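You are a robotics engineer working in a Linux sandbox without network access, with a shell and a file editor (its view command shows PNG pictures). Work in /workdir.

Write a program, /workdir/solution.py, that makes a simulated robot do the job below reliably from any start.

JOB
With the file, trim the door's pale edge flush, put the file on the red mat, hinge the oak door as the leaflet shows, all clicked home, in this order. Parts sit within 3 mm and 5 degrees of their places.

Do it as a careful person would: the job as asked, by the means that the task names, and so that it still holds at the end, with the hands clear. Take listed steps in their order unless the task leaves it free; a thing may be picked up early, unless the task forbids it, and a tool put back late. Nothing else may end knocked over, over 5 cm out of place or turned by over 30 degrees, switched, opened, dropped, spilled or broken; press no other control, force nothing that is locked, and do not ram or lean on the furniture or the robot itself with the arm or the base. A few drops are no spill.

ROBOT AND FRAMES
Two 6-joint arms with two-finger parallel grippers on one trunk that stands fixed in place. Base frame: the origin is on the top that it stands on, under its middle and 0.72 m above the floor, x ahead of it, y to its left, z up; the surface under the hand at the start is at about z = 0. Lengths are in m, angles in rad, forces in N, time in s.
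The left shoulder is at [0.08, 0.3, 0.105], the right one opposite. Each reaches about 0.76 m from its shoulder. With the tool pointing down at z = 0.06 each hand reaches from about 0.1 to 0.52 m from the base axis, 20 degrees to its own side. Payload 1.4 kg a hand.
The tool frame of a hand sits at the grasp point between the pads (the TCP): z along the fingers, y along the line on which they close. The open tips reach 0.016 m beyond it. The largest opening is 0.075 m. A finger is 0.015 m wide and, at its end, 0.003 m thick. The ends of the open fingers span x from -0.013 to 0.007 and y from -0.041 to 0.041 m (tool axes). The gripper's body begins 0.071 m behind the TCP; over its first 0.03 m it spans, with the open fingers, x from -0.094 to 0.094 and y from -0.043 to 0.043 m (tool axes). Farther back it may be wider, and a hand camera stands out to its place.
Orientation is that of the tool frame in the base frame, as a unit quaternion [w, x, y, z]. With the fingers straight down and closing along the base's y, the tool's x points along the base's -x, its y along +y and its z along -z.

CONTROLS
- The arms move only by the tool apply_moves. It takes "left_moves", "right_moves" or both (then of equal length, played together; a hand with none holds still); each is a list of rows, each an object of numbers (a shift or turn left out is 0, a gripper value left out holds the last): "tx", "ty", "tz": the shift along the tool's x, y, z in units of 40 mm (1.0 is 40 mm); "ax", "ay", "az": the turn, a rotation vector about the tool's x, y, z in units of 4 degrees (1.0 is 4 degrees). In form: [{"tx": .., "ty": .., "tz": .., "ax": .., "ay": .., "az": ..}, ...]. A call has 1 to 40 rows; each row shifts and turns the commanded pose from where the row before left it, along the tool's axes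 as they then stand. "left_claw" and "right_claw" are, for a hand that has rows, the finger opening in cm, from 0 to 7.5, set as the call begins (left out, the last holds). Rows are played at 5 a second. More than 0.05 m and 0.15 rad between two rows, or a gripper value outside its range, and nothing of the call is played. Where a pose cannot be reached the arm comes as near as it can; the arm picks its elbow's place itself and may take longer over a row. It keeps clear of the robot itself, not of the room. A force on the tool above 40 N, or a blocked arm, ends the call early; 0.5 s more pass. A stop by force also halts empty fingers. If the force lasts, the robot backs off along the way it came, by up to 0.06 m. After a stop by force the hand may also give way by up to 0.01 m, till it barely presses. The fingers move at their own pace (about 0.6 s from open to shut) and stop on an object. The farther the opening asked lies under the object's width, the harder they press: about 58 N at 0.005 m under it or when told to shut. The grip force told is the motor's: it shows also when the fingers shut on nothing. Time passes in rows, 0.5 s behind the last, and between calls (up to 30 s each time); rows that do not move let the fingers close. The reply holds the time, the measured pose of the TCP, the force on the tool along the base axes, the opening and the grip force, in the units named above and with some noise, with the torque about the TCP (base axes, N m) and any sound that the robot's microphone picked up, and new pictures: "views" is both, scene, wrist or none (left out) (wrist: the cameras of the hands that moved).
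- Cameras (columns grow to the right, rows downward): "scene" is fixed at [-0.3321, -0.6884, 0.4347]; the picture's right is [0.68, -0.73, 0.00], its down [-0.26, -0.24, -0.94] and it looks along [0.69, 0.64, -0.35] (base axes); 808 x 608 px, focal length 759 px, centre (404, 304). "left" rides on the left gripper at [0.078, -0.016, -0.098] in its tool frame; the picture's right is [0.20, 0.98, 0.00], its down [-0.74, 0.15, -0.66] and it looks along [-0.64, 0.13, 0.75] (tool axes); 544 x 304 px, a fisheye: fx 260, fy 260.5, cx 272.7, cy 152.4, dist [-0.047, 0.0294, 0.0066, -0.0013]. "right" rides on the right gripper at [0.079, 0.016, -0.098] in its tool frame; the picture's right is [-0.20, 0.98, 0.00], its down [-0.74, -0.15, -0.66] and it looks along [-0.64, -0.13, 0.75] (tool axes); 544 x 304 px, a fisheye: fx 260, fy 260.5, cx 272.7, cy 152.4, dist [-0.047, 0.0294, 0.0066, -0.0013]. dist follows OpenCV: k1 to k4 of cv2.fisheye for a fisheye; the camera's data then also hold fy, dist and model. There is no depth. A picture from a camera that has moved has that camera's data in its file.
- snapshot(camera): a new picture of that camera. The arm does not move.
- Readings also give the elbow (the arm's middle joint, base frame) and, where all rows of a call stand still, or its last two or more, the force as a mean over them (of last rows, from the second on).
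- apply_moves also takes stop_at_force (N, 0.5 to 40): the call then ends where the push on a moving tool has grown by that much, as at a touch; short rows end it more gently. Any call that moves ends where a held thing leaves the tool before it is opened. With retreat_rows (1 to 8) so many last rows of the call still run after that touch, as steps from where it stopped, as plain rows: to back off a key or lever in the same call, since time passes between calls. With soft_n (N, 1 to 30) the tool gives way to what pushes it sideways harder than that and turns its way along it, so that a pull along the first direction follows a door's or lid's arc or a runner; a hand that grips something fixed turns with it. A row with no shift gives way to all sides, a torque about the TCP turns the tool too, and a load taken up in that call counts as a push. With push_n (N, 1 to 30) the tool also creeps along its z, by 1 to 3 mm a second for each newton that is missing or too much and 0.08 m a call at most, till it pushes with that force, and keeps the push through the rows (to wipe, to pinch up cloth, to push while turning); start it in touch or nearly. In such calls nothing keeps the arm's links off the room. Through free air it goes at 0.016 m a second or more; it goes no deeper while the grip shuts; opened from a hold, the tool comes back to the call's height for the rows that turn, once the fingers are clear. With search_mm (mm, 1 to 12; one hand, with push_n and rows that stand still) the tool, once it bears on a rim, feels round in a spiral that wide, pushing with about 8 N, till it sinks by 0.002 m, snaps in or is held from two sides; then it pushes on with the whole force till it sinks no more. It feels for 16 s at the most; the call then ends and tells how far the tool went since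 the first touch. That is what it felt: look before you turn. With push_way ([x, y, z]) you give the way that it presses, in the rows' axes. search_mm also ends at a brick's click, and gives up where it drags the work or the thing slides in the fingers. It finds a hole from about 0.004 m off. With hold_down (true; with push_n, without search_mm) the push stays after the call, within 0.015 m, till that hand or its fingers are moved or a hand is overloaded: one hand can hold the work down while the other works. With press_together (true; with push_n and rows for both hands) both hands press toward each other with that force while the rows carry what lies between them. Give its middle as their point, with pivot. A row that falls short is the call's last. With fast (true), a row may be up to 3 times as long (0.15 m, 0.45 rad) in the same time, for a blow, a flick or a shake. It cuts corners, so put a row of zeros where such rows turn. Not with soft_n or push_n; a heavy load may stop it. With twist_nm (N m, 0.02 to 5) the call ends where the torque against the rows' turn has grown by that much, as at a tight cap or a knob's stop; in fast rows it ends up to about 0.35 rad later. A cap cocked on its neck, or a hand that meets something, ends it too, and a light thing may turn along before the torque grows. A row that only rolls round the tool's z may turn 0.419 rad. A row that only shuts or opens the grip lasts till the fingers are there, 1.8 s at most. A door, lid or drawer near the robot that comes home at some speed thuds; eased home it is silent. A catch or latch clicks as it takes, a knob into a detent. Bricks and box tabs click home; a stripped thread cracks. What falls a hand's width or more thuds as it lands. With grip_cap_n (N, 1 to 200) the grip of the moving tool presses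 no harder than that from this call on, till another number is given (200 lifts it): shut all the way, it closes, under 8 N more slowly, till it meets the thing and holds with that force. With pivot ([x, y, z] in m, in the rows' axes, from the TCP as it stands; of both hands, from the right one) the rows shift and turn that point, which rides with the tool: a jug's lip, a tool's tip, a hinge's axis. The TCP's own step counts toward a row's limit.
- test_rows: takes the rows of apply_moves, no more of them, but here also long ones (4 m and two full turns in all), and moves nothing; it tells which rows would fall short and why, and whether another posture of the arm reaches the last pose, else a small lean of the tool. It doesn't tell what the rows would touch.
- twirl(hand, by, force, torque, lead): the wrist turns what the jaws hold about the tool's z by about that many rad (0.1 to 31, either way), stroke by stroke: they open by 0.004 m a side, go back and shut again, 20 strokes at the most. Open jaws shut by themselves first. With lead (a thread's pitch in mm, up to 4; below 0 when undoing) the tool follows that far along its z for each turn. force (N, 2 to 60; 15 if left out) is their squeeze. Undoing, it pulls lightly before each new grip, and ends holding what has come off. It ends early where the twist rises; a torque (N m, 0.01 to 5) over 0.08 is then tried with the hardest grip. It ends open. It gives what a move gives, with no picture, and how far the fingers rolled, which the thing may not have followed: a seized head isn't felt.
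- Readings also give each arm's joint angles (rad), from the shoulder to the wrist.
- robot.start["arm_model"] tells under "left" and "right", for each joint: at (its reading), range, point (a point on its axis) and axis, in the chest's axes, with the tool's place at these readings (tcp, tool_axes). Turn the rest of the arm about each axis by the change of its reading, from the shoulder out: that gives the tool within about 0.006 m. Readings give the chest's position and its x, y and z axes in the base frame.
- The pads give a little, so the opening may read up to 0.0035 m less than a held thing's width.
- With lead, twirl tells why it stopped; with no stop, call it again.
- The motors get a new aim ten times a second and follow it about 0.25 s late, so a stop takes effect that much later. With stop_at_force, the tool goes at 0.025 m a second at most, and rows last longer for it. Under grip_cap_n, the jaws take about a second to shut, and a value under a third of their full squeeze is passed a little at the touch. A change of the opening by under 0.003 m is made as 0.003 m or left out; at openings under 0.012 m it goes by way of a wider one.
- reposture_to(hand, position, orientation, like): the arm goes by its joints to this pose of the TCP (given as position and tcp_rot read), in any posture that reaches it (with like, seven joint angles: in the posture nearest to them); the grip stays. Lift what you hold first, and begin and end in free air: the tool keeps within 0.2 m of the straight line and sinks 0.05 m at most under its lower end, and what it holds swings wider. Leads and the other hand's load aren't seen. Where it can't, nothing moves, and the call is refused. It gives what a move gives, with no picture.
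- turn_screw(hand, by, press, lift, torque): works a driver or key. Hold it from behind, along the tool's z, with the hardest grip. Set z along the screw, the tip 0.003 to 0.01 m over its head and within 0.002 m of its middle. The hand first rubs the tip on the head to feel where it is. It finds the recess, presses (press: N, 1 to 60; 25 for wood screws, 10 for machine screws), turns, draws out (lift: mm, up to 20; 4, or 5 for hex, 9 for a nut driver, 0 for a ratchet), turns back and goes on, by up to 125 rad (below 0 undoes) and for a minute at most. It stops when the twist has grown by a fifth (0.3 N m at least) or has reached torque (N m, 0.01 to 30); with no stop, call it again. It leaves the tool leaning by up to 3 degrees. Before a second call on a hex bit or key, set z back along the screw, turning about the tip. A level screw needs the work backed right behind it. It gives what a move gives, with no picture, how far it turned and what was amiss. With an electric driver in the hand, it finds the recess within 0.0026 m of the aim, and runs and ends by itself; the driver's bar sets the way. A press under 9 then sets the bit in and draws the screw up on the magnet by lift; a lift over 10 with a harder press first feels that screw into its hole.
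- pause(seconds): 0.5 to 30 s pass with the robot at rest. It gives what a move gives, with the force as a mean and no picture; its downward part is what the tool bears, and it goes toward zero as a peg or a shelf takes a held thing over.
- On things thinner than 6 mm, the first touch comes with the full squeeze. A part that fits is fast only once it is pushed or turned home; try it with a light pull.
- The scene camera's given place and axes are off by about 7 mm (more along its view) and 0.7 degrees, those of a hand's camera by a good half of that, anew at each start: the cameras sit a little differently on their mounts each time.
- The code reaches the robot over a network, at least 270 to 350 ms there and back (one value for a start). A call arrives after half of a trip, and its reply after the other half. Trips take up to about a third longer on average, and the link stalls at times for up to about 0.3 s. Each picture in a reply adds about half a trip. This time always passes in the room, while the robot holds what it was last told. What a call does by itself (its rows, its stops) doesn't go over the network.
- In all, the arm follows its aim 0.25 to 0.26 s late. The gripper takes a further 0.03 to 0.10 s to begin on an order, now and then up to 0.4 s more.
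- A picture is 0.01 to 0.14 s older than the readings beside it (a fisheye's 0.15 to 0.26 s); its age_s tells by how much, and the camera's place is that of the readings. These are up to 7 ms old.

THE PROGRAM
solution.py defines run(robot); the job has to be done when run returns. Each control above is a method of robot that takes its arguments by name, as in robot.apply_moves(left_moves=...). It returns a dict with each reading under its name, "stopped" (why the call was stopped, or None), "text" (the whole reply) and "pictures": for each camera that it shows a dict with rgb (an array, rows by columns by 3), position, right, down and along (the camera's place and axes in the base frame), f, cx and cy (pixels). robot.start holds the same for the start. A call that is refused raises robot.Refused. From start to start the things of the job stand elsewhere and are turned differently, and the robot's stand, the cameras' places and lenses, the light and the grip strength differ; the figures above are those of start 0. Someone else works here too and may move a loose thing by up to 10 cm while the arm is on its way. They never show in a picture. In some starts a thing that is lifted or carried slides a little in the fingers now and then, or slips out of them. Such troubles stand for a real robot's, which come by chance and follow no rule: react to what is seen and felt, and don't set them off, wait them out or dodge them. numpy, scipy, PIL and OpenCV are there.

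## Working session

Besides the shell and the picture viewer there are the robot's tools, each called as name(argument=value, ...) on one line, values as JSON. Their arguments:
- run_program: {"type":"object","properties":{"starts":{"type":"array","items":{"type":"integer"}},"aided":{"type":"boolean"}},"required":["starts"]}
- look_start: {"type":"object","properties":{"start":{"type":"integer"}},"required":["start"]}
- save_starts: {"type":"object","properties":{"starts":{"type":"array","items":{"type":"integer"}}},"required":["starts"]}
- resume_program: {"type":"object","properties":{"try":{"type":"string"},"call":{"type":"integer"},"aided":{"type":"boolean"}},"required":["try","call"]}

Start 0 reads:
time: 0.0
left_position: [0.3967, 0.296, 0.1154]
left_tcp_rot: [-0.007, -0.001, 1.0, -0.003]
left_force: [0.3, 0.3, 0.2]
left_ft_torque: [0.03, 0.01, 0.0]
left_grip_width: 0.0749
left_gripper_force: 0.0
left_joint angles: [0.007, 0.44, 0.0, 1.328, 1.389, 1.566, 0.009]
left_elbow: [0.1919, 0.2991, 0.3439]
right_position: [0.3971, -0.2961, 0.1205]
right_tcp_rot: [-0.015, 0.002, 1.0, 0.004]
right_force: [0.4, -0.5, 0.1]
right_ft_torque: [-0.01, 0.02, 0.02]
right_grip_width: 0.0749
right_gripper_force: 0.1
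right_joint angles: [0.007, 0.457, 0.0, 1.285, 1.429, 1.564, 0.01]
right_elbow: [0.197, -0.2991, 0.342]
chest position: [-0.0002, 0.0001, 0.105]
chest axes: [[1.0, 0.0, 0.0], [0.0, 1.0, 0.0], [0.0, 0.0, 1.0]]
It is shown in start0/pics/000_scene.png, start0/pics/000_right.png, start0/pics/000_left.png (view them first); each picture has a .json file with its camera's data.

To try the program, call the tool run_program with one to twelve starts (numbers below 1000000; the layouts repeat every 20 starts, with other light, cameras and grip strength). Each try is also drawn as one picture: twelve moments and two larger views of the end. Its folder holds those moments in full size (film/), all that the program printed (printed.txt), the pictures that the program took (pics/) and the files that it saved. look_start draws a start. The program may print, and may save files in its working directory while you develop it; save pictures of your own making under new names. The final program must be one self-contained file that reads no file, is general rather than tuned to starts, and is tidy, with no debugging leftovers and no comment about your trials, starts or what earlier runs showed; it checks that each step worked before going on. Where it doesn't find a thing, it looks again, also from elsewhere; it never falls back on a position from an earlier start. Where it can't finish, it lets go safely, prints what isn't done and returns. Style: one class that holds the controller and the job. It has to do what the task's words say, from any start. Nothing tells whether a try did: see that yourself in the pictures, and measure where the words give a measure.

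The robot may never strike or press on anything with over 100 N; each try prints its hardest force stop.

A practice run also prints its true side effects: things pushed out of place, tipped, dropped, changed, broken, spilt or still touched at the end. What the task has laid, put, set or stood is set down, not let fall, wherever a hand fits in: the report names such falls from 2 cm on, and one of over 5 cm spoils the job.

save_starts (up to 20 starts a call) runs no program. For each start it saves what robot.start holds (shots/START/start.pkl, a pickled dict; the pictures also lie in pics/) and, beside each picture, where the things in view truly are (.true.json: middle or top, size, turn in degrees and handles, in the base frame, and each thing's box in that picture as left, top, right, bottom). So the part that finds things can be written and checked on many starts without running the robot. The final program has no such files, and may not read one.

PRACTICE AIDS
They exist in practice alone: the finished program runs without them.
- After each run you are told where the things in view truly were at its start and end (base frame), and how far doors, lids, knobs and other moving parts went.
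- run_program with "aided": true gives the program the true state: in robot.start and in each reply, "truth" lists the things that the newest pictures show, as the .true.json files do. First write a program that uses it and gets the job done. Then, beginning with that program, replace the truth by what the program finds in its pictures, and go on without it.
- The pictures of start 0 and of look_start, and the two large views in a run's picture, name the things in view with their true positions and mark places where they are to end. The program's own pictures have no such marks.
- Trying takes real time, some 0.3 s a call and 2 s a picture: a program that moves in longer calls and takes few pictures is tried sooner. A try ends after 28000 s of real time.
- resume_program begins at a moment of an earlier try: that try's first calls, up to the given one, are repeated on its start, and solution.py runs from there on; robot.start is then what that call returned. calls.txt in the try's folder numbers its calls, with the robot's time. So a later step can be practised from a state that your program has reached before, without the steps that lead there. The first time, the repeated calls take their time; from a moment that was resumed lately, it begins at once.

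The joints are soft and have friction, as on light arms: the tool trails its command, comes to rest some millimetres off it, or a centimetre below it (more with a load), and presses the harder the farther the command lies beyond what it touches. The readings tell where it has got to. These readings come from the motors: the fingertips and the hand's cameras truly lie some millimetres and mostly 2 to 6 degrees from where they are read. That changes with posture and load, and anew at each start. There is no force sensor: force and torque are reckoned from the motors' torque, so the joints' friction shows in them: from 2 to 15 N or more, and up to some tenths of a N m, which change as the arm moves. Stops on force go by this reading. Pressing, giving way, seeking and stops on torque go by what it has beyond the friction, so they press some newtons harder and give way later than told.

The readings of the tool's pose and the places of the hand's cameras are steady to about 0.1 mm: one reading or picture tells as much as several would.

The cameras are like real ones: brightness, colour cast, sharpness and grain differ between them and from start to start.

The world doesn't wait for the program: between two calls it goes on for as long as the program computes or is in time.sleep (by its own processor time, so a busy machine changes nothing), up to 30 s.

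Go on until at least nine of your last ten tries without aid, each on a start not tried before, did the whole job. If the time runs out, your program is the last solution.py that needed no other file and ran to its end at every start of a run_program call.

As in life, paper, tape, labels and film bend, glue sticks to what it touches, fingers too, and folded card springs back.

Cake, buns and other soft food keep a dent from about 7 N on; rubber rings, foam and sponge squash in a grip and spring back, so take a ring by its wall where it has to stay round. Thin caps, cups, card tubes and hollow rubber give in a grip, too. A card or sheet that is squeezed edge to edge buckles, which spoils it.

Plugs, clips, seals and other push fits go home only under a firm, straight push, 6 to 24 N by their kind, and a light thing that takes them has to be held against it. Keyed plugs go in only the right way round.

```bash
cd /workdir; ls -laR . | head -50; cat start0/pics/*.json; nproc; free -g; python3 -c "import cv2, numpy, scipy; print(cv2.__version__, numpy.__version__, scipy.__version__)"; pip list 2>/dev/null
```

```text
.:
total 16
drwxr-xr-x  4 agent agent 4096 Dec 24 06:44 .
drwxr-xr-x 22 root  root  4096 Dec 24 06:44 ..
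drwxr-xr-x  2 agent agent 4096 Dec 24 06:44 pics
drwxr-xr-x  3 agent agent 4096 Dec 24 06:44 start0

./pics:
total 8
drwxr-xr-x 2 agent agent 4096 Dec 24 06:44 .
drwxr-xr-x 4 agent agent 4096 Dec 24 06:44 ..

./start0:
total 12
drwxr-xr-x 3 agent agent 4096 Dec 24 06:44 .
drwxr-xr-x 4 agent agent 4096 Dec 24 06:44 ..
drwxr-xr-x 2 agent agent 4096 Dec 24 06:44 pics

./start0/pics:
total 1104
drwxr-xr-x 2 agent agent   4096 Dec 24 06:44 .
drwxr-xr-x 3 agent agent   4096 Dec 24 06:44 ..
-rw-r--r-- 1 agent agent    274 Jan  1  1970 000_left.json
-rw-r--r-- 1 agent agent 213916 Jan  1  1970 000_left.png
-rw-r--r-- 1 agent agent    275 Jan  1  1970 000_right.json
-rw-r--r-- 1 agent agent 219759 Jan  1  1970 000_right.png
-rw-r--r-- 1 agent agent    197 Jan  1  1970 000_scene.json
-rw-r--r-- 1 agent agent 668147 Jan  1  1970 000_scene.png
{"position": [0.3195, 0.2799, 0.2135], "right": [-0.2038, 0.979, -0.0028], "down": [0.7478, 0.1576, 0.6449], "along": [0.6319, 0.1293, -0.7643], "f": 260.0, "cx": 272.7, "cy": 152.4, "fy": 260.5, "dist": [-0.047, 0.0294, 0.0066, -0.0013], "model": "fisheye", "age_s": 0.226}{"position": [0.3211, -0.2802, 0.2218], "right": [0.2058, 0.9786, 0.0003], "down": [0.757, -0.1594, 0.6337], "along": [0.6202, -0.1302, -0.7736], "f": 260.0, "cx": 272.7, "cy": 152.4, "fy": 260.5, "dist": [-0.047, 0.0294, 0.0066, -0.0013], "model": "fisheye", "age_s": 0.167}{"position": [-0.3321, -0.6884, 0.4347], "right": [0.68, -0.7333, 0.0], "down": [-0.2587, -0.2399, -0.9357], "along": [0.6861, 0.6362, -0.3529], "f": 759.0, "cx": 404.0, "cy": 304.0, "age_s": 0.04}2
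               total        used        free      shared  buff/cache   available
Mem:               3           0           3           0           0           3
Swap:              0           0           0
4.12.0 2.3.5 1.16.1
```

View /workdir/start0/pics/000_scene.png

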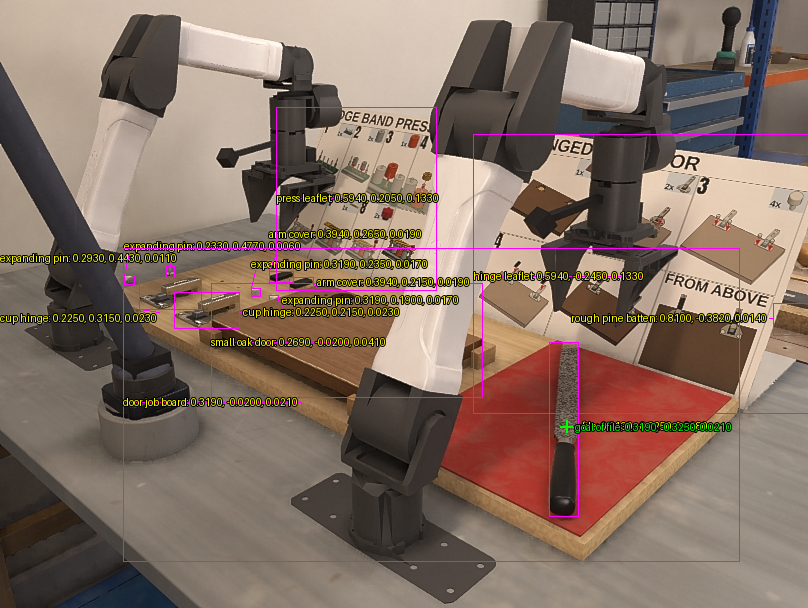

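View /workdir/start0/pics/000_right.png

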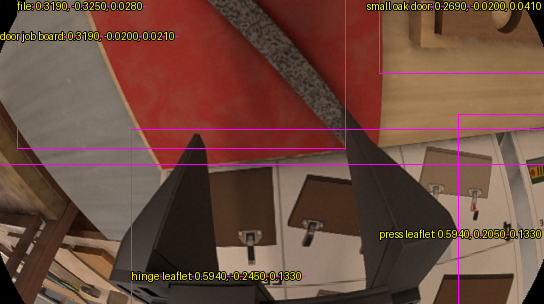

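View /workdir/start0/pics/000_left.png

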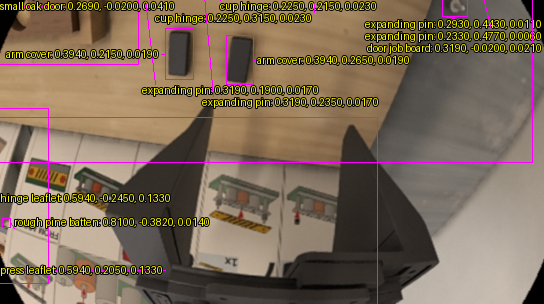

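save_starts(starts=[0,1,2,3,4,5,6,7,8,9,10,11,12,13,14,15,16,17,18,19])

```text
shots/0: start.pkl, pics/000_scene.true.json, pics/000_right.true.json, pics/000_left.true.json
shots/1: start.pkl, pics/000_scene.true.json, pics/000_right.true.json, pics/000_left.true.json
shots/2: start.pkl, pics/000_scene.true.json, pics/000_right.true.json, pics/000_left.true.json
shots/3: start.pkl, pics/000_scene.true.json, pics/000_right.true.json, pics/000_left.true.json
shots/4: start.pkl, pics/000_scene.true.json, pics/000_right.true.json, pics/000_left.true.json
shots/5: start.pkl, pics/000_scene.true.json, pics/000_right.true.json, pics/000_left.true.json
shots/6: start.pkl, pics/000_scene.true.json, pics/000_right.true.json, pics/000_left.true.json
shots/7: start.pkl, pics/000_scene.true.json, pics/000_right.true.json, pics/000_left.true.json
shots/8: start.pkl, pics/000_scene.true.json, pics/000_right.true.json, pics/000_left.true.json
shots/9: start.pkl, pics/000_scene.true.json, pics/000_right.true.json, pics/000_left.true.json
shots/10: start.pkl, pics/000_scene.true.json, pics/000_right.true.json, pics/000_left.true.json
shots/11: start.pkl, pics/000_scene.true.json, pics/000_right.true.json, pics/000_left.true.json
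shots/12: start.pkl, pics/000_scene.true.json, pics/000_right.true.json, pics/000_left.true.json
shots/13: start.pkl, pics/000_scene.true.json, pics/000_right.true.json, pics/000_left.true.json
shots/14: start.pkl, pics/000_scene.true.json, pics/000_right.true.json, pics/000_left.true.json
shots/15: start.pkl, pics/000_scene.true.json, pics/000_right.true.json, pics/000_left.true.json
shots/16: start.pkl, pics/000_scene.true.json, pics/000_right.true.json, pics/000_left.true.json
shots/17: start.pkl, pics/000_scene.true.json, pics/000_right.true.json, pics/000_left.true.json
shots/18: start.pkl, pics/000_scene.true.json, pics/000_right.true.json, pics/000_left.true.json
shots/19: start.pkl, pics/000_scene.true.json, pics/000_right.true.json, pics/000_left.true.json
```

```bash
cd /workdir; ls shots/0 shots/0/pics; cat shots/0/pics/000_scene.true.json; echo; python3 -c "
import pickle
d=pickle.load(open('shots/0/start.pkl','rb'))
for k,v in d.items():
    if k=='pictures':
        for c,p in v.items(): print(c,{a:(b if a!='rgb' else b.shape) for a,b in p.items()})
    else: print(k,':',v)
"
```

```text
shots/0:
pics
start.pkl

shots/0/pics:
000_left.json
000_left.png
000_left.true.json
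000_right.json
000_right.png
000_right.true.json
000_scene.json
000_scene.png
000_scene.true.json
{"time_s": 0.0, "things": [{"name": "file", "centre": [0.319, -0.325, 0.028], "size": [0.377, 0.025, 0.022], "yaw": 30.0, "tilt": 1, "foot_top_z": [0.013, 0.044], "box": [549, 342, 578, 516]}, {"name": "small oak door", "centre": [0.269, -0.02, 0.041], "size": [0.3, 0.2, 0.018], "yaw": -90.0, "tilt": 0, "foot_top_z": [0.032, 0.05], "box": [211, 283, 482, 397]}, {"name": "red mat", "top": [0.319, -0.325, 0.021], "size": [0.236, 0.34], "yaw": -90.0}, {"name": "cup hinge", "centre": [0.225, 0.215, 0.023], "size": [0.064, 0.089, 0.033], "yaw": -90.0, "tilt": 0, "foot_top_z": [0.007, 0.04], "box": [174, 292, 239, 328]}, {"name": "cup hinge", "centre": [0.225, 0.315, 0.023], "size": [0.064, 0.089, 0.033], "yaw": -90.0, "tilt": 0, "foot_top_z": [0.007, 0.04], "box": [139, 277, 201, 309]}, {"name": "expanding pin", "centre": [0.319, 0.19, 0.017], "size": [0.013, 0.013, 0.022], "yaw": -90.0, "tilt": 0, "foot_top_z": [0.006, 0.028], "box": [269, 295, 278, 301]}, {"name": "expanding pin", "centre": [0.319, 0.235, 0.017], "size": [0.013, 0.013, 0.022], "yaw": -90.0, "tilt": 0, "foot_top_z": [0.006, 0.028], "box": [251, 288, 260, 296]}, {"name": "arm cover", "centre": [0.394, 0.215, 0.019], "size": [0.017, 0.038, 0.014], "yaw": -90.0, "tilt": 0, "foot_top_z": [0.012, 0.026], "box": [289, 277, 313, 289]}, {"name": "expanding pin", "centre": [0.293, 0.443, 0.011], "size": [0.013, 0.013, 0.022], "yaw": -4.0, "tilt": 180, "foot_top_z": [0.0, 0.022], "box": [166, 266, 174, 277]}, {"name": "expanding pin", "centre": [0.233, 0.477, 0.006], "size": [0.013, 0.013, 0.022], "yaw": 176.0, "tilt": 91, "foot_top_z": [-0.002, 0.015], "box": [124, 275, 134, 284]}, {"name": "arm cover", "centre": [0.394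, 0.265, 0.019], "size": [0.017, 0.038, 0.014], "yaw": -90.0, "tilt": 0, "foot_top_z": [0.012, 0.026], "box": [269, 271, 293, 282]}, {"name": "hinge leaflet", "centre": [0.594, -0.245, 0.133], "size": [0.42, 0.193, 0.265], "yaw": -90.0, "tilt": 0, "foot_top_z": [0.0, 0.265], "box": [473, 134, 808, 413]}, {"name": "press leaflet", "centre": [0.594, 0.205, 0.133], "size": [0.42, 0.193, 0.265], "yaw": -90.0, "tilt": 0, "foot_top_z": [0.0, 0.265], "box": [276, 107, 436, 290]}, {"name": "door job board", "centre": [0.319, -0.02, 0.021], "size": [0.86, 0.35, 0.041], "yaw": -90.0, "tilt": 0, "foot_top_z": [0.0, 0.041], "box": [123, 248, 739, 561]}, {"name": "rough pine batten", "centre": [0.81, -0.382, 0.014], "size": [0.42, 0.03, 0.028], "yaw": 90.0, "tilt": 0, "foot_top_z": [0.0, 0.028], "box": [773, 303, 808, 335]}]}
stopped : None
text : time: 0.0
left_position: [0.3967, 0.296, 0.1154]
left_tcp_rot: [-0.007, -0.001, 1.0, -0.003]
left_force: [0.3, 0.3, 0.2]
left_ft_torque: [0.03, 0.01, 0.0]
left_grip_width: 0.0749
left_gripper_force: 0.0
left_joint angles: [0.007, 0.44, 0.0, 1.328, 1.389, 1.566, 0.009]
left_elbow: [0.1919, 0.2991, 0.3439]
right_position: [0.3971, -0.2961, 0.1205]
right_tcp_rot: [-0.015, 0.002, 1.0, 0.004]
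right_force: [0.4, -0.5, 0.1]
right_ft_torque: [-0.01, 0.02, 0.02]
right_grip_width: 0.0749
right_gripper_force: 0.1
right_joint angles: [0.007, 0.457, 0.0, 1.285, 1.429, 1.564, 0.01]
right_elbow: [0.197, -0.2991, 0.342]
chest position: [-0.0002, 0.0001, 0.105]
chest axes: [[1.0, 0.0, 0.0], [0.0, 1.0, 0.0], [0.0, 0.0, 1.0]]
time : 0.0
left_position : [0.3967, 0.296, 0.1154]
left_tcp_rot : [-0.007, -0.001, 1.0, -0.003]
left_force : [0.3, 0.3, 0.2]
left_ft_torque : [0.03, 0.01, 0.0]
left_grip_width : 0.0749
left_gripper_force : 0.0
left_joint angles : [0.007, 0.44, 0.0, 1.328, 1.389, 1.566, 0.009]
left_elbow : [0.1919, 0.2991, 0.3439]
right_position : [0.3971, -0.2961, 0.1205]
right_tcp_rot : [-0.015, 0.002, 1.0, 0.004]
right_force : [0.4, -0.5, 0.1]
right_ft_torque : [-0.01, 0.02, 0.02]
right_grip_width : 0.0749
right_gripper_force : 0.1
right_joint angles : [0.007, 0.457, 0.0, 1.285, 1.429, 1.564, 0.01]
right_elbow : [0.197, -0.2991, 0.342]
chest position : [-0.0002, 0.0001, 0.105]
chest axes : [[1.0, 0.0, 0.0], [0.0, 1.0, 0.0], [0.0, 0.0, 1.0]]
scene {'position': array([-0.3321, -0.6884,  0.4347]), 'right': array([ 0.68  , -0.7333,  0.    ]), 'down': array([-0.2587, -0.2399, -0.9357]), 'along': array([ 0.6861,  0.6362, -0.3529]), 'f': 759.0, 'cx': 404.0, 'cy': 304.0, 'age_s': 0.04, 'rgb': (608, 808, 3)}
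right {'position': array([ 0.3211, -0.2802,  0.2218]), 'right': array([2.058e-01, 9.786e-01, 3.000e-04]), 'down': array([ 0.757 , -0.1594,  0.6337]), 'along': array([ 0.6202, -0.1302, -0.7736]), 'f': 260.0, 'cx': 272.7, 'cy': 152.4, 'fy': 260.5, 'dist': array([-0.047 ,  0.0294,  0.0066, -0.0013]), 'model': 'fisheye', 'age_s': 0.167, 'rgb': (304, 544, 3)}
left {'position': array([0.3195, 0.2799, 0.2135]), 'right': array([-0.2038,  0.979 , -0.0028]), 'down': array([0.7478, 0.1576, 0.6449]), 'along': array([ 0.6319,  0.1293, -0.7643]), 'f': 260.0, 'cx': 272.7, 'cy': 152.4, 'fy': 260.5, 'dist': array([-0.047 ,  0.0294,  0.0066, -0.0013]), 'model': 'fisheye', 'age_s': 0.226, 'rgb': (304, 544, 3)}
arm_model : {'left': {'at': [0.00768, 0.4393, 0.0, 1.32802, 1.38893, 1.56469, 0.00873], 'range': [[-2.58309, 3.01942], [-1.53589, 2.05949], [0.0, 0.0], [0.03491, 3.05433], [-1.53589, 1.53589], [0.03491, 3.10669], [-2.05949, 2.05949]], 'point': [[0.06, 0.3, -0.0409], [0.08, 0.2998, 0.0], [0.08, 0.2998, 0.0], [0.1923, 0.299, 0.239], [0.4443, 0.2971, 0.25], [0.4827, 0.2968, 0.1754], [0.4427, 0.2969, 0.1407]], 'axis': [[0.0, 0.0, -1.0], [0.0076, 1.0, 0.0], [0.0, 0.0, 0.0], [0.0076, 1.0, 0.0], [0.0076, 1.0, 0.0], [0.9999, -0.0076, -0.0146], [0.0147, 0.006, 0.9999]], 'slides': [False, False, False, False, False, False, False], 'tcp': [0.3967, 0.296, 0.0104], 'tool_axes': [[-0.9999, -0.0012, 0.0147], [-0.0013, 1.0, -0.0059], [-0.0147, -0.006, -0.9999]]}, 'right': {'at': [0.00698, 0.4571, 0.0, 1.28386, 1.42977, 1.56399, 0.00977], 'range': [[-2.58309, 3.01942], [-1.53589, 2.05949], [0.0, 0.0], [0.03491, 3.05433], [-1.53589, 1.53589], [0.03491, 3.10669], [-2.05949, 2.05949]], 'point': [[0.06, -0.3, -0.0409], [0.08, -0.2998, 0.0], [0.08, -0.2998, 0.0], [0.1965, -0.299, 0.2369], [0.4481, -0.2972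, 0.2545], [0.4855, -0.297, 0.1794], [0.445, -0.2971, 0.1453]], 'axis': [[0.0, 0.0, 1.0], [-0.007, 1.0, 0.0], [0.0, 0.0, 0.0], [-0.007, 1.0, 0.0], [-0.007, 1.0, 0.0], [-0.9996, -0.007, 0.0292], [-0.0293, 0.0065, -0.9996]], 'slides': [False, False, False, False, False, False, False], 'tcp': [0.3971, -0.2961, 0.0156], 'tool_axes': [[-0.9996, 0.0027, 0.0293], [0.0029, 1.0, 0.0065], [-0.0293, 0.0065, -0.9996]]}}
```

View /workdir/shots/0/pics/000_scene.png

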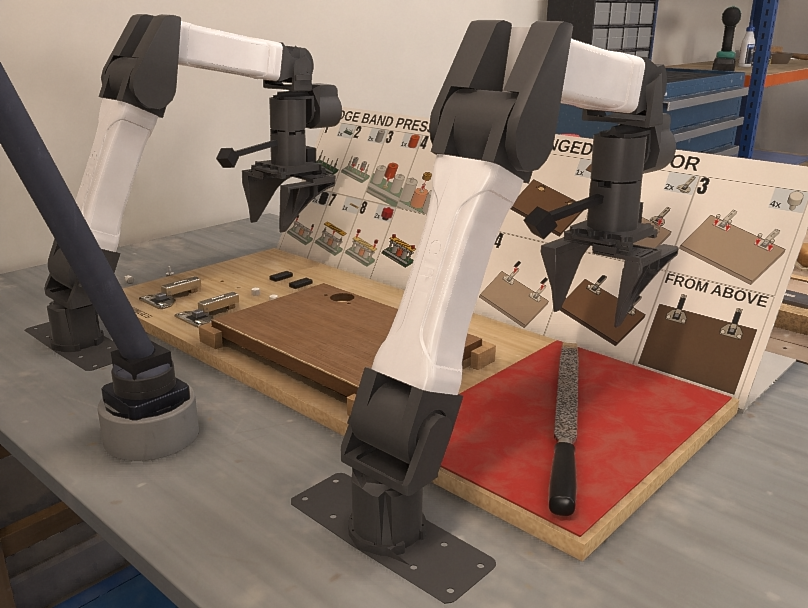

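```bash
cd /workdir; python3 -c "
import json
for s in range(20):
    things={}
    allt=[]
    for c in ['scene','left','right']:
        for t in json.load(open(f'shots/{s}/pics/000_{c}.true.json'))['things']:
            k=(t['name'],tuple(t.get('centre',t.get('top'))))
            if k not in things: things[k]=t
    print('--- start',s, json.load(open(f'shots/{s}/pics/000_scene.json'))['position'])
    for k,t in sorted(things.items()):
        print('  ',k[0],k[1],t['size'],t['yaw'],t.get('tilt'),t.get('foot_top_z'), {a:b for a,b in t.items() if a not in ('name','centre','top','size','yaw','tilt','foot_top_z','box')} or '')
" | head -230
python3 -c "
from PIL import Image
for g in range(5):
    im=Image.new('RGB',(1616,1216))
    for i in range(4):
        im.paste(Image.open(f'/workdir/shots/{g*4+i}/pics/000_scene.png'),((i%2)*808,(i//2)*608))
    im.save(f'/workdir/pics/m{g}.png')
"
```

```text
--- start 0 [-0.3321, -0.6884, 0.4347]
   arm cover (0.394, 0.215, 0.019) [0.017, 0.038, 0.014] -90.0 0 [0.012, 0.026] 
   arm cover (0.394, 0.265, 0.019) [0.017, 0.038, 0.014] -90.0 0 [0.012, 0.026] 
   cup hinge (0.225, 0.215, 0.023) [0.064, 0.089, 0.033] -90.0 0 [0.007, 0.04] 
   cup hinge (0.225, 0.315, 0.023) [0.064, 0.089, 0.033] -90.0 0 [0.007, 0.04] 
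   door job board (0.319, -0.02, 0.021) [0.86, 0.35, 0.041] -90.0 0 [0.0, 0.041] 
   expanding pin (0.233, 0.477, 0.006) [0.013, 0.013, 0.022] 176.0 91 [-0.002, 0.015] 
   expanding pin (0.293, 0.443, 0.011) [0.013, 0.013, 0.022] -4.0 180 [0.0, 0.022] 
   expanding pin (0.319, 0.19, 0.017) [0.013, 0.013, 0.022] -90.0 0 [0.006, 0.028] 
   expanding pin (0.319, 0.235, 0.017) [0.013, 0.013, 0.022] -90.0 0 [0.006, 0.028] 
   file (0.319, -0.325, 0.028) [0.377, 0.025, 0.022] 30.0 1 [0.013, 0.044] 
   hinge leaflet (0.594, -0.245, 0.133) [0.42, 0.193, 0.265] -90.0 0 [0.0, 0.265] 
   press leaflet (0.594, 0.205, 0.133) [0.42, 0.193, 0.265] -90.0 0 [0.0, 0.265] 
   red mat (0.319, -0.325, 0.021) [0.236, 0.34] -90.0 None None 
   rough pine batten (0.81, -0.382, 0.014) [0.42, 0.03, 0.028] 90.0 0 [0.0, 0.028] 
   small oak door (0.269, -0.02, 0.041) [0.3, 0.2, 0.018] -90.0 0 [0.032, 0.05] 
--- start 1 [-0.0436, -0.2102, 1.0865]
   arm cover (0.394, 0.215, 0.019) [0.017, 0.038, 0.014] -90.0 0 [0.012, 0.026] 
   arm cover (0.394, 0.265, 0.019) [0.017, 0.038, 0.014] -90.0 0 [0.012, 0.026] 
   cup hinge (0.225, 0.215, 0.023) [0.064, 0.089, 0.033] -90.0 0 [0.007, 0.04] 
   cup hinge (0.225, 0.315, 0.023) [0.064, 0.089, 0.033] -90.0 0 [0.007, 0.04] 
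   door job board (0.319, -0.02, 0.021) [0.86, 0.35, 0.041] -90.0 0 [0.0, 0.041] 
   expanding pin (0.133, 0.229, 0.011) [0.013, 0.013, 0.022] -127.0 0 [0.0, 0.022] 
   expanding pin (0.319, 0.235, 0.017) [0.013, 0.013, 0.022] -90.0 0 [0.006, 0.028] 
   expanding pin (0.319, 0.28, 0.017) [0.013, 0.013, 0.022] -90.0 0 [0.006, 0.028] 
   expanding pin (0.319, 0.325, 0.017) [0.013, 0.013, 0.022] -90.0 0 [0.006, 0.028] 
   file (0.319, -0.325, 0.028) [0.377, 0.025, 0.022] 30.0 1 [0.013, 0.044] 
   hinge leaflet (0.594, -0.245, 0.133) [0.42, 0.193, 0.265] -90.0 0 [0.0, 0.265] 
   press leaflet (0.594, 0.205, 0.133) [0.42, 0.193, 0.265] -90.0 0 [0.0, 0.265] 
   red mat (0.319, -0.325, 0.021) [0.236, 0.34] -90.0 None None 
   rough pine batten (0.81, -0.382, 0.014) [0.42, 0.03, 0.028] 90.0 0 [0.0, 0.028] 
   small oak door (0.269, -0.02, 0.041) [0.3, 0.2, 0.018] -90.0 0 [0.032, 0.05] 
   white spirit bottle (0.76, -0.04, 0.122) [0.076, 0.076, 0.243] 70.0 0 [0.0, 0.243] 
--- start 2 [-0.0935, 0.6266, 0.8464]
   arm cover (0.444, 0.315, 0.019) [0.017, 0.038, 0.014] -90.0 0 [0.012, 0.026] 
   arm cover (0.444, 0.365, 0.019) [0.017, 0.038, 0.014] -90.0 0 [0.012, 0.026] 
   cup hinge (0.275, 0.315, 0.023) [0.064, 0.089, 0.033] -90.0 0 [0.007, 0.04] 
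   cup hinge (0.275, 0.415, 0.023) [0.064, 0.089, 0.033] -90.0 0 [0.007, 0.04] 
   door job board (0.369, 0.08, 0.021) [0.86, 0.35, 0.041] -90.0 0 [0.0, 0.041] 
   expanding pin (0.183, 0.47, 0.011) [0.013, 0.013, 0.022] 4.0 0 [0.0, 0.022] 
   expanding pin (0.369, 0.335, 0.017) [0.013, 0.013, 0.022] -90.0 0 [0.006, 0.028] 
   expanding pin (0.369, 0.425, 0.017) [0.013, 0.013, 0.022] -90.0 0 [0.006, 0.028] 
   expanding pin (0.369, 0.523, 0.011) [0.013, 0.013, 0.022] -108.0 0 [0.0, 0.022] 
   file (0.369, -0.225, 0.028) [0.377, 0.025, 0.022] 30.0 1 [0.013, 0.044] 
   hinge leaflet (0.644, -0.145, 0.133) [0.42, 0.193, 0.265] -90.0 0 [0.0, 0.265] 
   press leaflet (0.644, 0.305, 0.133) [0.42, 0.193, 0.265] -90.0 0 [0.0, 0.265] 
   red mat (0.369, -0.225, 0.021) [0.236, 0.34] -90.0 None None 
   small oak door (0.319, 0.08, 0.041) [0.3, 0.2, 0.018] -90.0 0 [0.032, 0.05] 
--- start 3 [-0.303, -0.7219, 0.4086]
   arm cover (0.394, 0.215, 0.019) [0.017, 0.038, 0.014] -90.0 0 [0.012, 0.026] 
   arm cover (0.394, 0.265, 0.019) [0.017, 0.038, 0.014] -90.0 0 [0.012, 0.026] 
   cup hinge (0.225, 0.215, 0.023) [0.064, 0.089, 0.033] -90.0 0 [0.007, 0.04] 
   cup hinge (0.225, 0.315, 0.023) [0.064, 0.089, 0.033] -90.0 0 [0.007, 0.04] 
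   door job board (0.319, -0.02, 0.021) [0.86, 0.35, 0.041] -90.0 0 [0.0, 0.041] 
   expanding pin (0.319, 0.19, 0.017) [0.013, 0.013, 0.022] -90.0 0 [0.006, 0.028] 
   expanding pin (0.319, 0.235, 0.017) [0.013, 0.013, 0.022] -90.0 0 [0.006, 0.028] 
   expanding pin (0.319, 0.28, 0.017) [0.013, 0.013, 0.022] -90.0 0 [0.006, 0.028] 
   expanding pin (0.353, 0.465, 0.006) [0.013, 0.013, 0.022] 162.0 91 [-0.002, 0.015] 
   file (0.319, -0.325, 0.028) [0.377, 0.025, 0.022] 30.0 1 [0.013, 0.044] 
   hinge leaflet (0.594, -0.245, 0.133) [0.42, 0.193, 0.265] -90.0 0 [0.0, 0.265] 
   press leaflet (0.594, 0.205, 0.133) [0.42, 0.193, 0.265] -90.0 0 [0.0, 0.265] 
   red mat (0.319, -0.325, 0.021) [0.236, 0.34] -90.0 None None 
   rough pine batten (0.81, -0.382, 0.014) [0.42, 0.03, 0.028] 90.0 0 [0.0, 0.028] 
   small oak door (0.269, -0.02, 0.041) [0.3, 0.2, 0.018] -90.0 0 [0.032, 0.05] 
--- start 4 [-0.0329, 0.5907, 0.9039]
   arm cover (0.444, 0.265, 0.019) [0.017, 0.038, 0.014] -90.0 0 [0.012, 0.026] 
   arm cover (0.444, 0.315, 0.019) [0.017, 0.038, 0.014] -90.0 0 [0.012, 0.026] 
   cup hinge (0.275, 0.265, 0.023) [0.064, 0.089, 0.033] -90.0 0 [0.007, 0.04] 
   cup hinge (0.275, 0.365, 0.023) [0.064, 0.089, 0.033] -90.0 0 [0.007, 0.04] 
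   door job board (0.369, 0.03, 0.021) [0.86, 0.35, 0.041] -90.0 0 [0.0, 0.041] 
   expanding pin (0.181, 0.47, 0.011) [0.013, 0.013, 0.022] -90.0 0 [0.0, 0.022] 
   expanding pin (0.259, 0.508, 0.006) [0.013, 0.013, 0.022] 177.0 91 [-0.003, 0.016] 
   expanding pin (0.369, 0.24, 0.017) [0.013, 0.013, 0.022] -90.0 0 [0.006, 0.028] 
   file (0.369, -0.275, 0.028) [0.377, 0.025, 0.022] 30.0 1 [0.013, 0.044] 
   hinge leaflet (0.644, -0.195, 0.133) [0.42, 0.193, 0.265] -90.0 0 [0.0, 0.265] 
   press leaflet (0.644, 0.255, 0.133) [0.42, 0.193, 0.265] -90.0 0 [0.0, 0.265] 
   red mat (0.369, -0.275, 0.021) [0.236, 0.34] -90.0 None None 
   small oak door (0.319, 0.03, 0.041) [0.3, 0.2, 0.018] -90.0 0 [0.032, 0.05] 
--- start 5 [0.0045, 0.0519, 1.0737]
   arm cover (0.444, 0.315, 0.019) [0.017, 0.038, 0.014] -90.0 0 [0.012, 0.026] 
   arm cover (0.444, 0.365, 0.019) [0.017, 0.038, 0.014] -90.0 0 [0.012, 0.026] 
   cup hinge (0.192, 0.442, 0.02) [0.064, 0.089, 0.033] -135.0 19 [-0.008, 0.048] 
   cup hinge (0.275, 0.315, 0.023) [0.064, 0.089, 0.033] -90.0 0 [0.007, 0.04] 
   door job board (0.369, 0.08, 0.021) [0.86, 0.35, 0.041] -90.0 0 [0.0, 0.041] 
   expanding pin (0.145, 0.236, 0.006) [0.013, 0.013, 0.022] -98.0 91 [-0.003, 0.016] 
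   expanding pin (0.29, 0.523, 0.011) [0.013, 0.013, 0.022] 70.0 0 [0.0, 0.022] 
   expanding pin (0.369, 0.29, 0.017) [0.013, 0.013, 0.022] -90.0 0 [0.006, 0.028] 
   expanding pin (0.369, 0.38, 0.017) [0.013, 0.013, 0.022] -90.0 0 [0.006, 0.028] 
   file (0.369, -0.225, 0.028) [0.377, 0.025, 0.022] 30.0 1 [0.013, 0.044] 
   hinge leaflet (0.644, -0.145, 0.133) [0.42, 0.193, 0.265] -90.0 0 [0.0, 0.265] 
   press leaflet (0.644, 0.305, 0.133) [0.42, 0.193, 0.265] -90.0 0 [0.0, 0.265] 
   red mat (0.369, -0.225, 0.021) [0.236, 0.34] -90.0 None None 
   small oak door (0.319, 0.08, 0.041) [0.3, 0.2, 0.018] -90.0 0 [0.032, 0.05] 
--- start 6 [-0.0938, -0.64, 1.1896]
   arm cover (0.444, 0.265, 0.019) [0.017, 0.038, 0.014] -90.0 0 [0.012, 0.026] 
   arm cover (0.444, 0.315, 0.019) [0.017, 0.038, 0.014] -90.0 0 [0.012, 0.026] 
   cup hinge (0.275, 0.265, 0.023) [0.064, 0.089, 0.033] -90.0 0 [0.007, 0.04] 
   cup hinge (0.275, 0.365, 0.023) [0.064, 0.089, 0.033] -90.0 0 [0.007, 0.04] 
   door job board (0.369, 0.03, 0.021) [0.86, 0.35, 0.041] -90.0 0 [0.0, 0.041] 
   expanding pin (0.369, 0.24, 0.017) [0.013, 0.013, 0.022] -90.0 0 [0.006, 0.028] 
   expanding pin (0.369, 0.285, 0.017) [0.013, 0.013, 0.022] -90.0 0 [0.006, 0.028] 
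   expanding pin (0.369, 0.33, 0.017) [0.013, 0.013, 0.022] -90.0 0 [0.006, 0.028] 
   expanding pin (0.369, 0.375, 0.017) [0.013, 0.013, 0.022] -90.0 0 [0.006, 0.028] 
   file (0.369, -0.275, 0.028) [0.377, 0.025, 0.022] 30.0 1 [0.013, 0.044] 
   hinge leaflet (0.644, -0.195, 0.133) [0.42, 0.193, 0.265] -90.0 0 [0.0, 0.265] 
   press leaflet (0.644, 0.255, 0.133) [0.42, 0.193, 0.265] -90.0 0 [0.0, 0.265] 
   red mat (0.369, -0.275, 0.021) [0.236, 0.34] -90.0 None None 
   small oak door (0.319, 0.03, 0.041) [0.3, 0.2, 0.018] -90.0 0 [0.032, 0.05] 
--- start 7 [0.0173, -0.0269, 1.0711]
   arm cover (0.394, 0.315, 0.019) [0.017, 0.038, 0.014] -90.0 0 [0.012, 0.026] 
   arm cover (0.394, 0.365, 0.019) [0.017, 0.038, 0.014] -90.0 0 [0.012, 0.026] 
   cup hinge (0.144, 0.437, 0.016) [0.064, 0.089, 0.033] -76.0 1 [-0.001, 0.034] 
   cup hinge (0.225, 0.315, 0.023) [0.064, 0.089, 0.033] -90.0 0 [0.007, 0.04] 
   door job board (0.319, 0.08, 0.021) [0.86, 0.35, 0.041] -90.0 0 [0.0, 0.041] 
   expanding pin (0.319, 0.29, 0.017) [0.013, 0.013, 0.022] -90.0 0 [0.006, 0.028] 
   expanding pin (0.319, 0.335, 0.017) [0.013, 0.013, 0.022] -90.0 0 [0.006, 0.028] 
   expanding pin (0.319, 0.38, 0.017) [0.013, 0.013, 0.022] -90.0 0 [0.006, 0.028] 
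   expanding pin (0.319, 0.425, 0.017) [0.013, 0.013, 0.022] -90.0 0 [0.006, 0.028] 
   file (0.319, -0.225, 0.028) [0.377, 0.025, 0.022] 30.0 1 [0.013, 0.044] 
   hinge leaflet (0.594, -0.145, 0.133) [0.42, 0.193, 0.265] -90.0 0 [0.0, 0.265] 
   press leaflet (0.594, 0.305, 0.133) [0.42, 0.193, 0.265] -90.0 0 [0.0, 0.265] 
   red mat (0.319, -0.225, 0.021) [0.236, 0.34] -90.0 None None 
   rough pine batten (0.81, -0.282, 0.014) [0.42, 0.03, 0.028] 90.0 0 [0.0, 0.028] 
   small oak door (0.269, 0.08, 0.041) [0.3, 0.2, 0.018] -90.0 0 [0.032, 0.05] 
--- start 8 [-0.0298, -0.2883, 1.4067]
   arm cover (0.444, 0.165, 0.019) [0.017, 0.038, 0.014] -90.0 0 [0.012, 0.026] 
   arm cover (0.444, 0.215, 0.019) [0.017, 0.038, 0.014] -90.0 0 [0.012, 0.026] 
   cup hinge (0.275, 0.165, 0.023) [0.064, 0.089, 0.033] -90.0 0 [0.007, 0.04] 
   cup hinge (0.275, 0.265, 0.023) [0.064, 0.089, 0.033] -90.0 0 [0.007, 0.04] 
   door job board (0.369, -0.07, 0.021) [0.86, 0.35, 0.041] -90.0 0 [0.0, 0.041] 
   expanding pin (0.143, 0.086, 0.006) [0.013, 0.013, 0.022] -105.0 91 [-0.001, 0.014] 
   expanding pin (0.303, 0.37, 0.011) [0.013, 0.013, 0.022] 162.0 0 [0.0, 0.022] 
   expanding pin (0.369, 0.14, 0.017) [0.013, 0.013, 0.022] -90.0 0 [0.006, 0.028] 
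   expanding pin (0.369, 0.275, 0.017) [0.013, 0.013, 0.022] -90.0 0 [0.006, 0.028] 
   file (0.369, -0.375, 0.028) [0.377, 0.025, 0.022] 30.0 1 [0.013, 0.044] 
   hinge leaflet (0.644, -0.295, 0.133) [0.42, 0.193, 0.265] -90.0 0 [0.0, 0.265] 
   press leaflet (0.644, 0.155, 0.133) [0.42, 0.193, 0.265] -90.0 0 [0.0, 0.265] 
   red mat (0.369, -0.375, 0.021) [0.236, 0.34] -90.0 None None 
   small oak door (0.319, -0.07, 0.041) [0.3, 0.2, 0.018] -90.0 0 [0.032, 0.05] 
--- start 9 [-0.2424, -1.0788, 1.3893]
   arm cover (0.394, 0.215, 0.019) [0.017, 0.038, 0.014] -90.0 0 [0.012, 0.026] 
   arm cover (0.394, 0.265, 0.019) [0.017, 0.038, 0.014] -90.0 0 [0.012, 0.026] 
   cup hinge (0.225, 0.215, 0.023) [0.064, 0.089, 0.033] -90.0 0 [0.007, 0.04] 
   cup hinge (0.225, 0.315, 0.023) [0.064, 0.089, 0.033] -90.0 0 [0.007, 0.04] 
   door job board (0.319, -0.02, 0.021) [0.86, 0.35, 0.041] -90.0 0 [0.0, 0.041] 
   expanding pin (0.132, 0.203, 0.011) [0.013, 0.013, 0.022] -113.0 0 [0.0, 0.022] 
   expanding pin (0.319, 0.19, 0.017) [0.013, 0.013, 0.022] -90.0 0 [0.006, 0.028] 
   expanding pin (0.319, 0.28, 0.017) [0.013, 0.013, 0.022] -90.0 0 [0.006, 0.028] 
   expanding pin (0.347, 0.42, 0.011) [0.013, 0.013, 0.022] -37.0 0 [0.0, 0.022] 
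   file (0.319, -0.325, 0.028) [0.377, 0.025, 0.022] 30.0 1 [0.013, 0.044] 
   hinge leaflet (0.594, -0.245, 0.133) [0.42, 0.193, 0.265] -90.0 0 [0.0, 0.265] 
   press leaflet (0.594, 0.205, 0.133) [0.42, 0.193, 0.265] -90.0 0 [0.0, 0.265] 
   red mat (0.319, -0.325, 0.021) [0.236, 0.34] -90.0 None None 
   rough pine batten (0.81, -0.382, 0.014) [0.42, 0.03, 0.028] 90.0 0 [0.0, 0.028] 
   small oak door (0.269, -0.02, 0.041) [0.3, 0.2, 0.018] -90.0 0 [0.032, 0.05] 
   white spirit bottle (0.76, -0.04, 0.122) [0.076, 0.076, 0.243] 70.0 0 [0.0, 0.243] 
--- start 10 [0.0818, 0.0161, 1.1527]
   arm cover (0.178, 0.441, 0.011) [0.017, 0.038, 0.014] 84.0 29 [-0.005, 0.026] 
   arm cover (0.18, 0.38, 0.011) [0.017, 0.038, 0.014] -89.0 31 [-0.005, 0.026] 
   cup hinge (0.275, 0.365, 0.023) [0.064, 0.089, 0.033] -90.0 0 [0.007, 0.04] 
   cup hinge (0.325, 0.555, 0.02) [0.064, 0.089, 0.033] -159.0 23 [-0.009, 0.05] 
   door job board (0.369, 0.13, 0.021) [0.86, 0.35, 0.041] -90.0 0 [0.0, 0.041] 
   expanding pin (0.178, 0.348, 0.006) [0.013, 0.013, 0.022] 83.0 91 [-0.002, 0.015] 
   expanding pin (0.184, 0.066, 0.011) [0.013, 0.013, 0.022] 33.0 0 [0.0, 0.022] 
   expanding pin (0.257, 0.476, 0.017) [0.013, 0.013, 0.022] 138.0 0 [0.006, 0.028] 
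   expanding pin (0.369, 0.385, 0.017) [0.013, 0.013, 0.022] -90.0 0 [0.006, 0.028] 
   file (0.369, -0.175, 0.028) [0.377, 0.025, 0.022] 30.0 1 [0.013, 0.044] 
   hinge leaflet (0.644, -0.095, 0.133) [0.42, 0.193, 0.265] -90.0 0 [0.0, 0.265] 
   red mat (0.369, -0.175, 0.021) [0.236, 0.34] -90.0 None None 
   small oak door (0.319, 0.13, 0.041) [0.3, 0.2, 0.018] -90.0 0 [0.032, 0.05] 
--- start 11 [0.0499, -0.3499, 1.0685]
   arm cover (0.444, 0.165, 0.019) [0.017, 0.038, 0.014] -90.0 0 [0.012, 0.026] 
   arm cover (0.444, 0.215, 0.019) [0.017, 0.038, 0.014] -90.0 0 [0.012, 0.026] 
   cup hinge (0.275, 0.165, 0.023) [0.064, 0.089, 0.033] -90.0 0 [0.007, 0.04] 
   cup hinge (0.275, 0.265, 0.023) [0.064, 0.089, 0.033] -90.0 0 [0.007, 0.04] 
   door job board (0.369, -0.07, 0.021) [0.86, 0.35, 0.041] -90.0 0 [0.0, 0.041] 
   expanding pin (0.139, 0.227, 0.006) [0.013, 0.013, 0.022] -86.0 91 [-0.002, 0.015] 
   expanding pin (0.369, 0.185, 0.017) [0.013, 0.013, 0.022] -90.0 0 [0.006, 0.028] 
   expanding pin (0.369, 0.23, 0.017) [0.013, 0.013, 0.022] -90.0 0 [0.006, 0.028] 
   expanding pin (0.369, 0.275, 0.017) [0.013, 0.013, 0.022] -90.0 0 [0.006, 0.028] 
   file (0.369, -0.375, 0.028) [0.377, 0.025, 0.022] 30.0 1 [0.013, 0.044] 
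   hinge leaflet (0.644, -0.295, 0.133) [0.42, 0.193, 0.265] -90.0 0 [0.0, 0.265] 
   press leaflet (0.644, 0.155, 0.133) [0.42, 0.193, 0.265] -90.0 0 [0.0, 0.265] 
   red mat (0.369, -0.375, 0.021) [0.236, 0.34] -90.0 None None 
   small oak door (0.319, -0.07, 0.041) [0.3, 0.2, 0.018] -90.0 0 [0.032, 0.05] 
--- start 12 [0.0795, -0.0681, 1.1142]
   arm cover (0.444, 0.215, 0.019) [0.017, 0.038, 0.014] -90.0 0 [0.012, 0.026] 
   arm cover (0.444, 0.265, 0.019) [0.017, 0.038, 0.014] -90.0 0 [0.012, 0.026] 
   cup hinge (0.275, 0.215, 0.023) [0.064, 0.089, 0.033] -90.0 0 [0.007, 0.04] 
   cup hinge (0.36, 0.414, 0.02) [0.064, 0.089, 0.033] 130.0 18 [-0.008, 0.047] 
   door job board (0.369, -0.02, 0.021) [0.86, 0.35, 0.041] -90.0 0 [0.0, 0.041] 
   expanding pin (0.241, 0.316, 0.017) [0.013, 0.013, 0.022] 24.0 0 [0.006, 0.028] 
   expanding pin (0.265, 0.42, 0.011) [0.013, 0.013, 0.022] -96.0 0 [0.0, 0.022] 
   expanding pin (0.369, 0.19, 0.017) [0.013, 0.013, 0.022] -90.0 0 [0.006, 0.028] 
   expanding pin (0.369, 0.325, 0.017) [0.013, 0.013, 0.022] -90.0 0 [0.006, 0.028] 
   file (0.369, -0.325, 0.028) [0.377, 0.025, 0.022] 30.0 1 [0.013, 0.044] 
   hinge leaflet (0.644, -0.245, 0.133) [0.42, 0.193, 0.265] -90.0 0 [0.0, 0.265] 
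   press leaflet (0.644, 0.205, 0.133) [0.42, 0.193, 0.265] -90.0 0 [0.0, 0.265] 
   red mat (0.369, -0.325, 0.021) [0.236, 0.34] -90.0 None None 
   small oak door (0.319, -0.02, 0.041) [0.3, 0.2, 0.018] -90.0 0 [0.032, 0.05] 
--- start 13 [-0.2272, -0.583, 1.2829]
   arm cover (0.444, 0.215, 0.019) [0.017, 0.038, 0.014] -90.0 0 [0.012, 0.026] 
   arm cover (0.444, 0.265, 0.019) [0.017, 0.038, 0.014] -90.0 0 [0.012, 0.026] 
   cup hinge (0.275, 0.215, 0.023) [0.064, 0.089, 0.033] -90.0 0 [0.007, 0.04] 
   cup hinge (0.275, 0.315, 0.023) [0.064, 0.089, 0.033] -90.0 0 [0.007, 0.04] 
   door job board (0.369, -0.02, 0.021) [0.86, 0.35, 0.041] -90.0 0 [0.0, 0.041] 
   expanding pin (0.191, 0.204, 0.017) [0.013, 0.013, 0.022] 166.0 4 [0.005, 0.028] 
   expanding pin (0.309, 0.42, 0.011) [0.013, 0.013, 0.022] 6.0 0 [0.0, 0.022] 
   expanding pin (0.369, 0.235, 0.017) [0.013, 0.013, 0.022] -90.0 0 [0.006, 0.028] 
   expanding pin (0.371, 0.468, 0.006) [0.013, 0.013, 0.022] -8.0 91 [-0.001, 0.014] 
   file (0.369, -0.325, 0.028) [0.377, 0.025, 0.022] 30.0 1 [0.013, 0.044] 
   hinge leaflet (0.644, -0.245, 0.133) [0.42, 0.193, 0.265] -90.0 0 [0.0, 0.265] 
   press leaflet (0.644, 0.205, 0.133) [0.42, 0.193, 0.265] -90.0 0 [0.0, 0.265] 
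   red mat (0.369, -0.325, 0.021) [0.236, 0.34] -90.0 None None 
   small oak door (0.319, -0.02, 0.041) [0.3, 0.2, 0.018] -90.0 0 [0.032, 0.05] 
--- start 14 [-0.2995, 0.5145, 0.7527]
   arm cover (0.176, 0.185, 0.009) [0.017, 0.038, 0.014] 6.0 90 [0.0, 0.017] 
   arm cover (0.444, 0.215, 0.019) [0.017, 0.038, 0.014] -90.0 0 [0.012, 0.026] 
   cup hinge (0.275, 0.165, 0.023) [0.064, 0.089, 0.033] -90.0 0 [0.007, 0.04] 
   cup hinge (0.275, 0.265, 0.023) [0.064, 0.089, 0.033] -90.0 0 [0.007, 0.04] 
   door job board (0.369, -0.07, 0.021) [0.86, 0.35, 0.041] -90.0 0 [0.0, 0.041] 
   expanding pin (0.16, 0.112, 0.011) [0.013, 0.013, 0.022] 82.0 180 [0.0, 0.022] 
   expanding pin (0.274, 0.369, 0.011) [0.013, 0.013, 0.022] 45.0 0 [0.0, 0.022] 
   expanding pin (0.369, 0.14, 0.017) [0.013, 0.013, 0.022] -90.0 0 [0.006, 0.028] 
   expanding pin (0.408, 0.371, 0.006) [0.013, 0.013, 0.022] -171.0 91 [-0.002, 0.015] 
   file (0.369, -0.375, 0.028) [0.377, 0.025, 0.022] 30.0 1 [0.013, 0.044] 
   hinge leaflet (0.644, -0.295, 0.133) [0.42, 0.193, 0.265] -90.0 0 [0.0, 0.265] 
   press leaflet (0.644, 0.155, 0.133) [0.42, 0.193, 0.265] -90.0 0 [0.0, 0.265] 
   red mat (0.369, -0.375, 0.021) [0.236, 0.34] -90.0 None None 
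   small oak door (0.319, -0.07, 0.041) [0.3, 0.2, 0.018] -90.0 0 [0.032, 0.05] 
```

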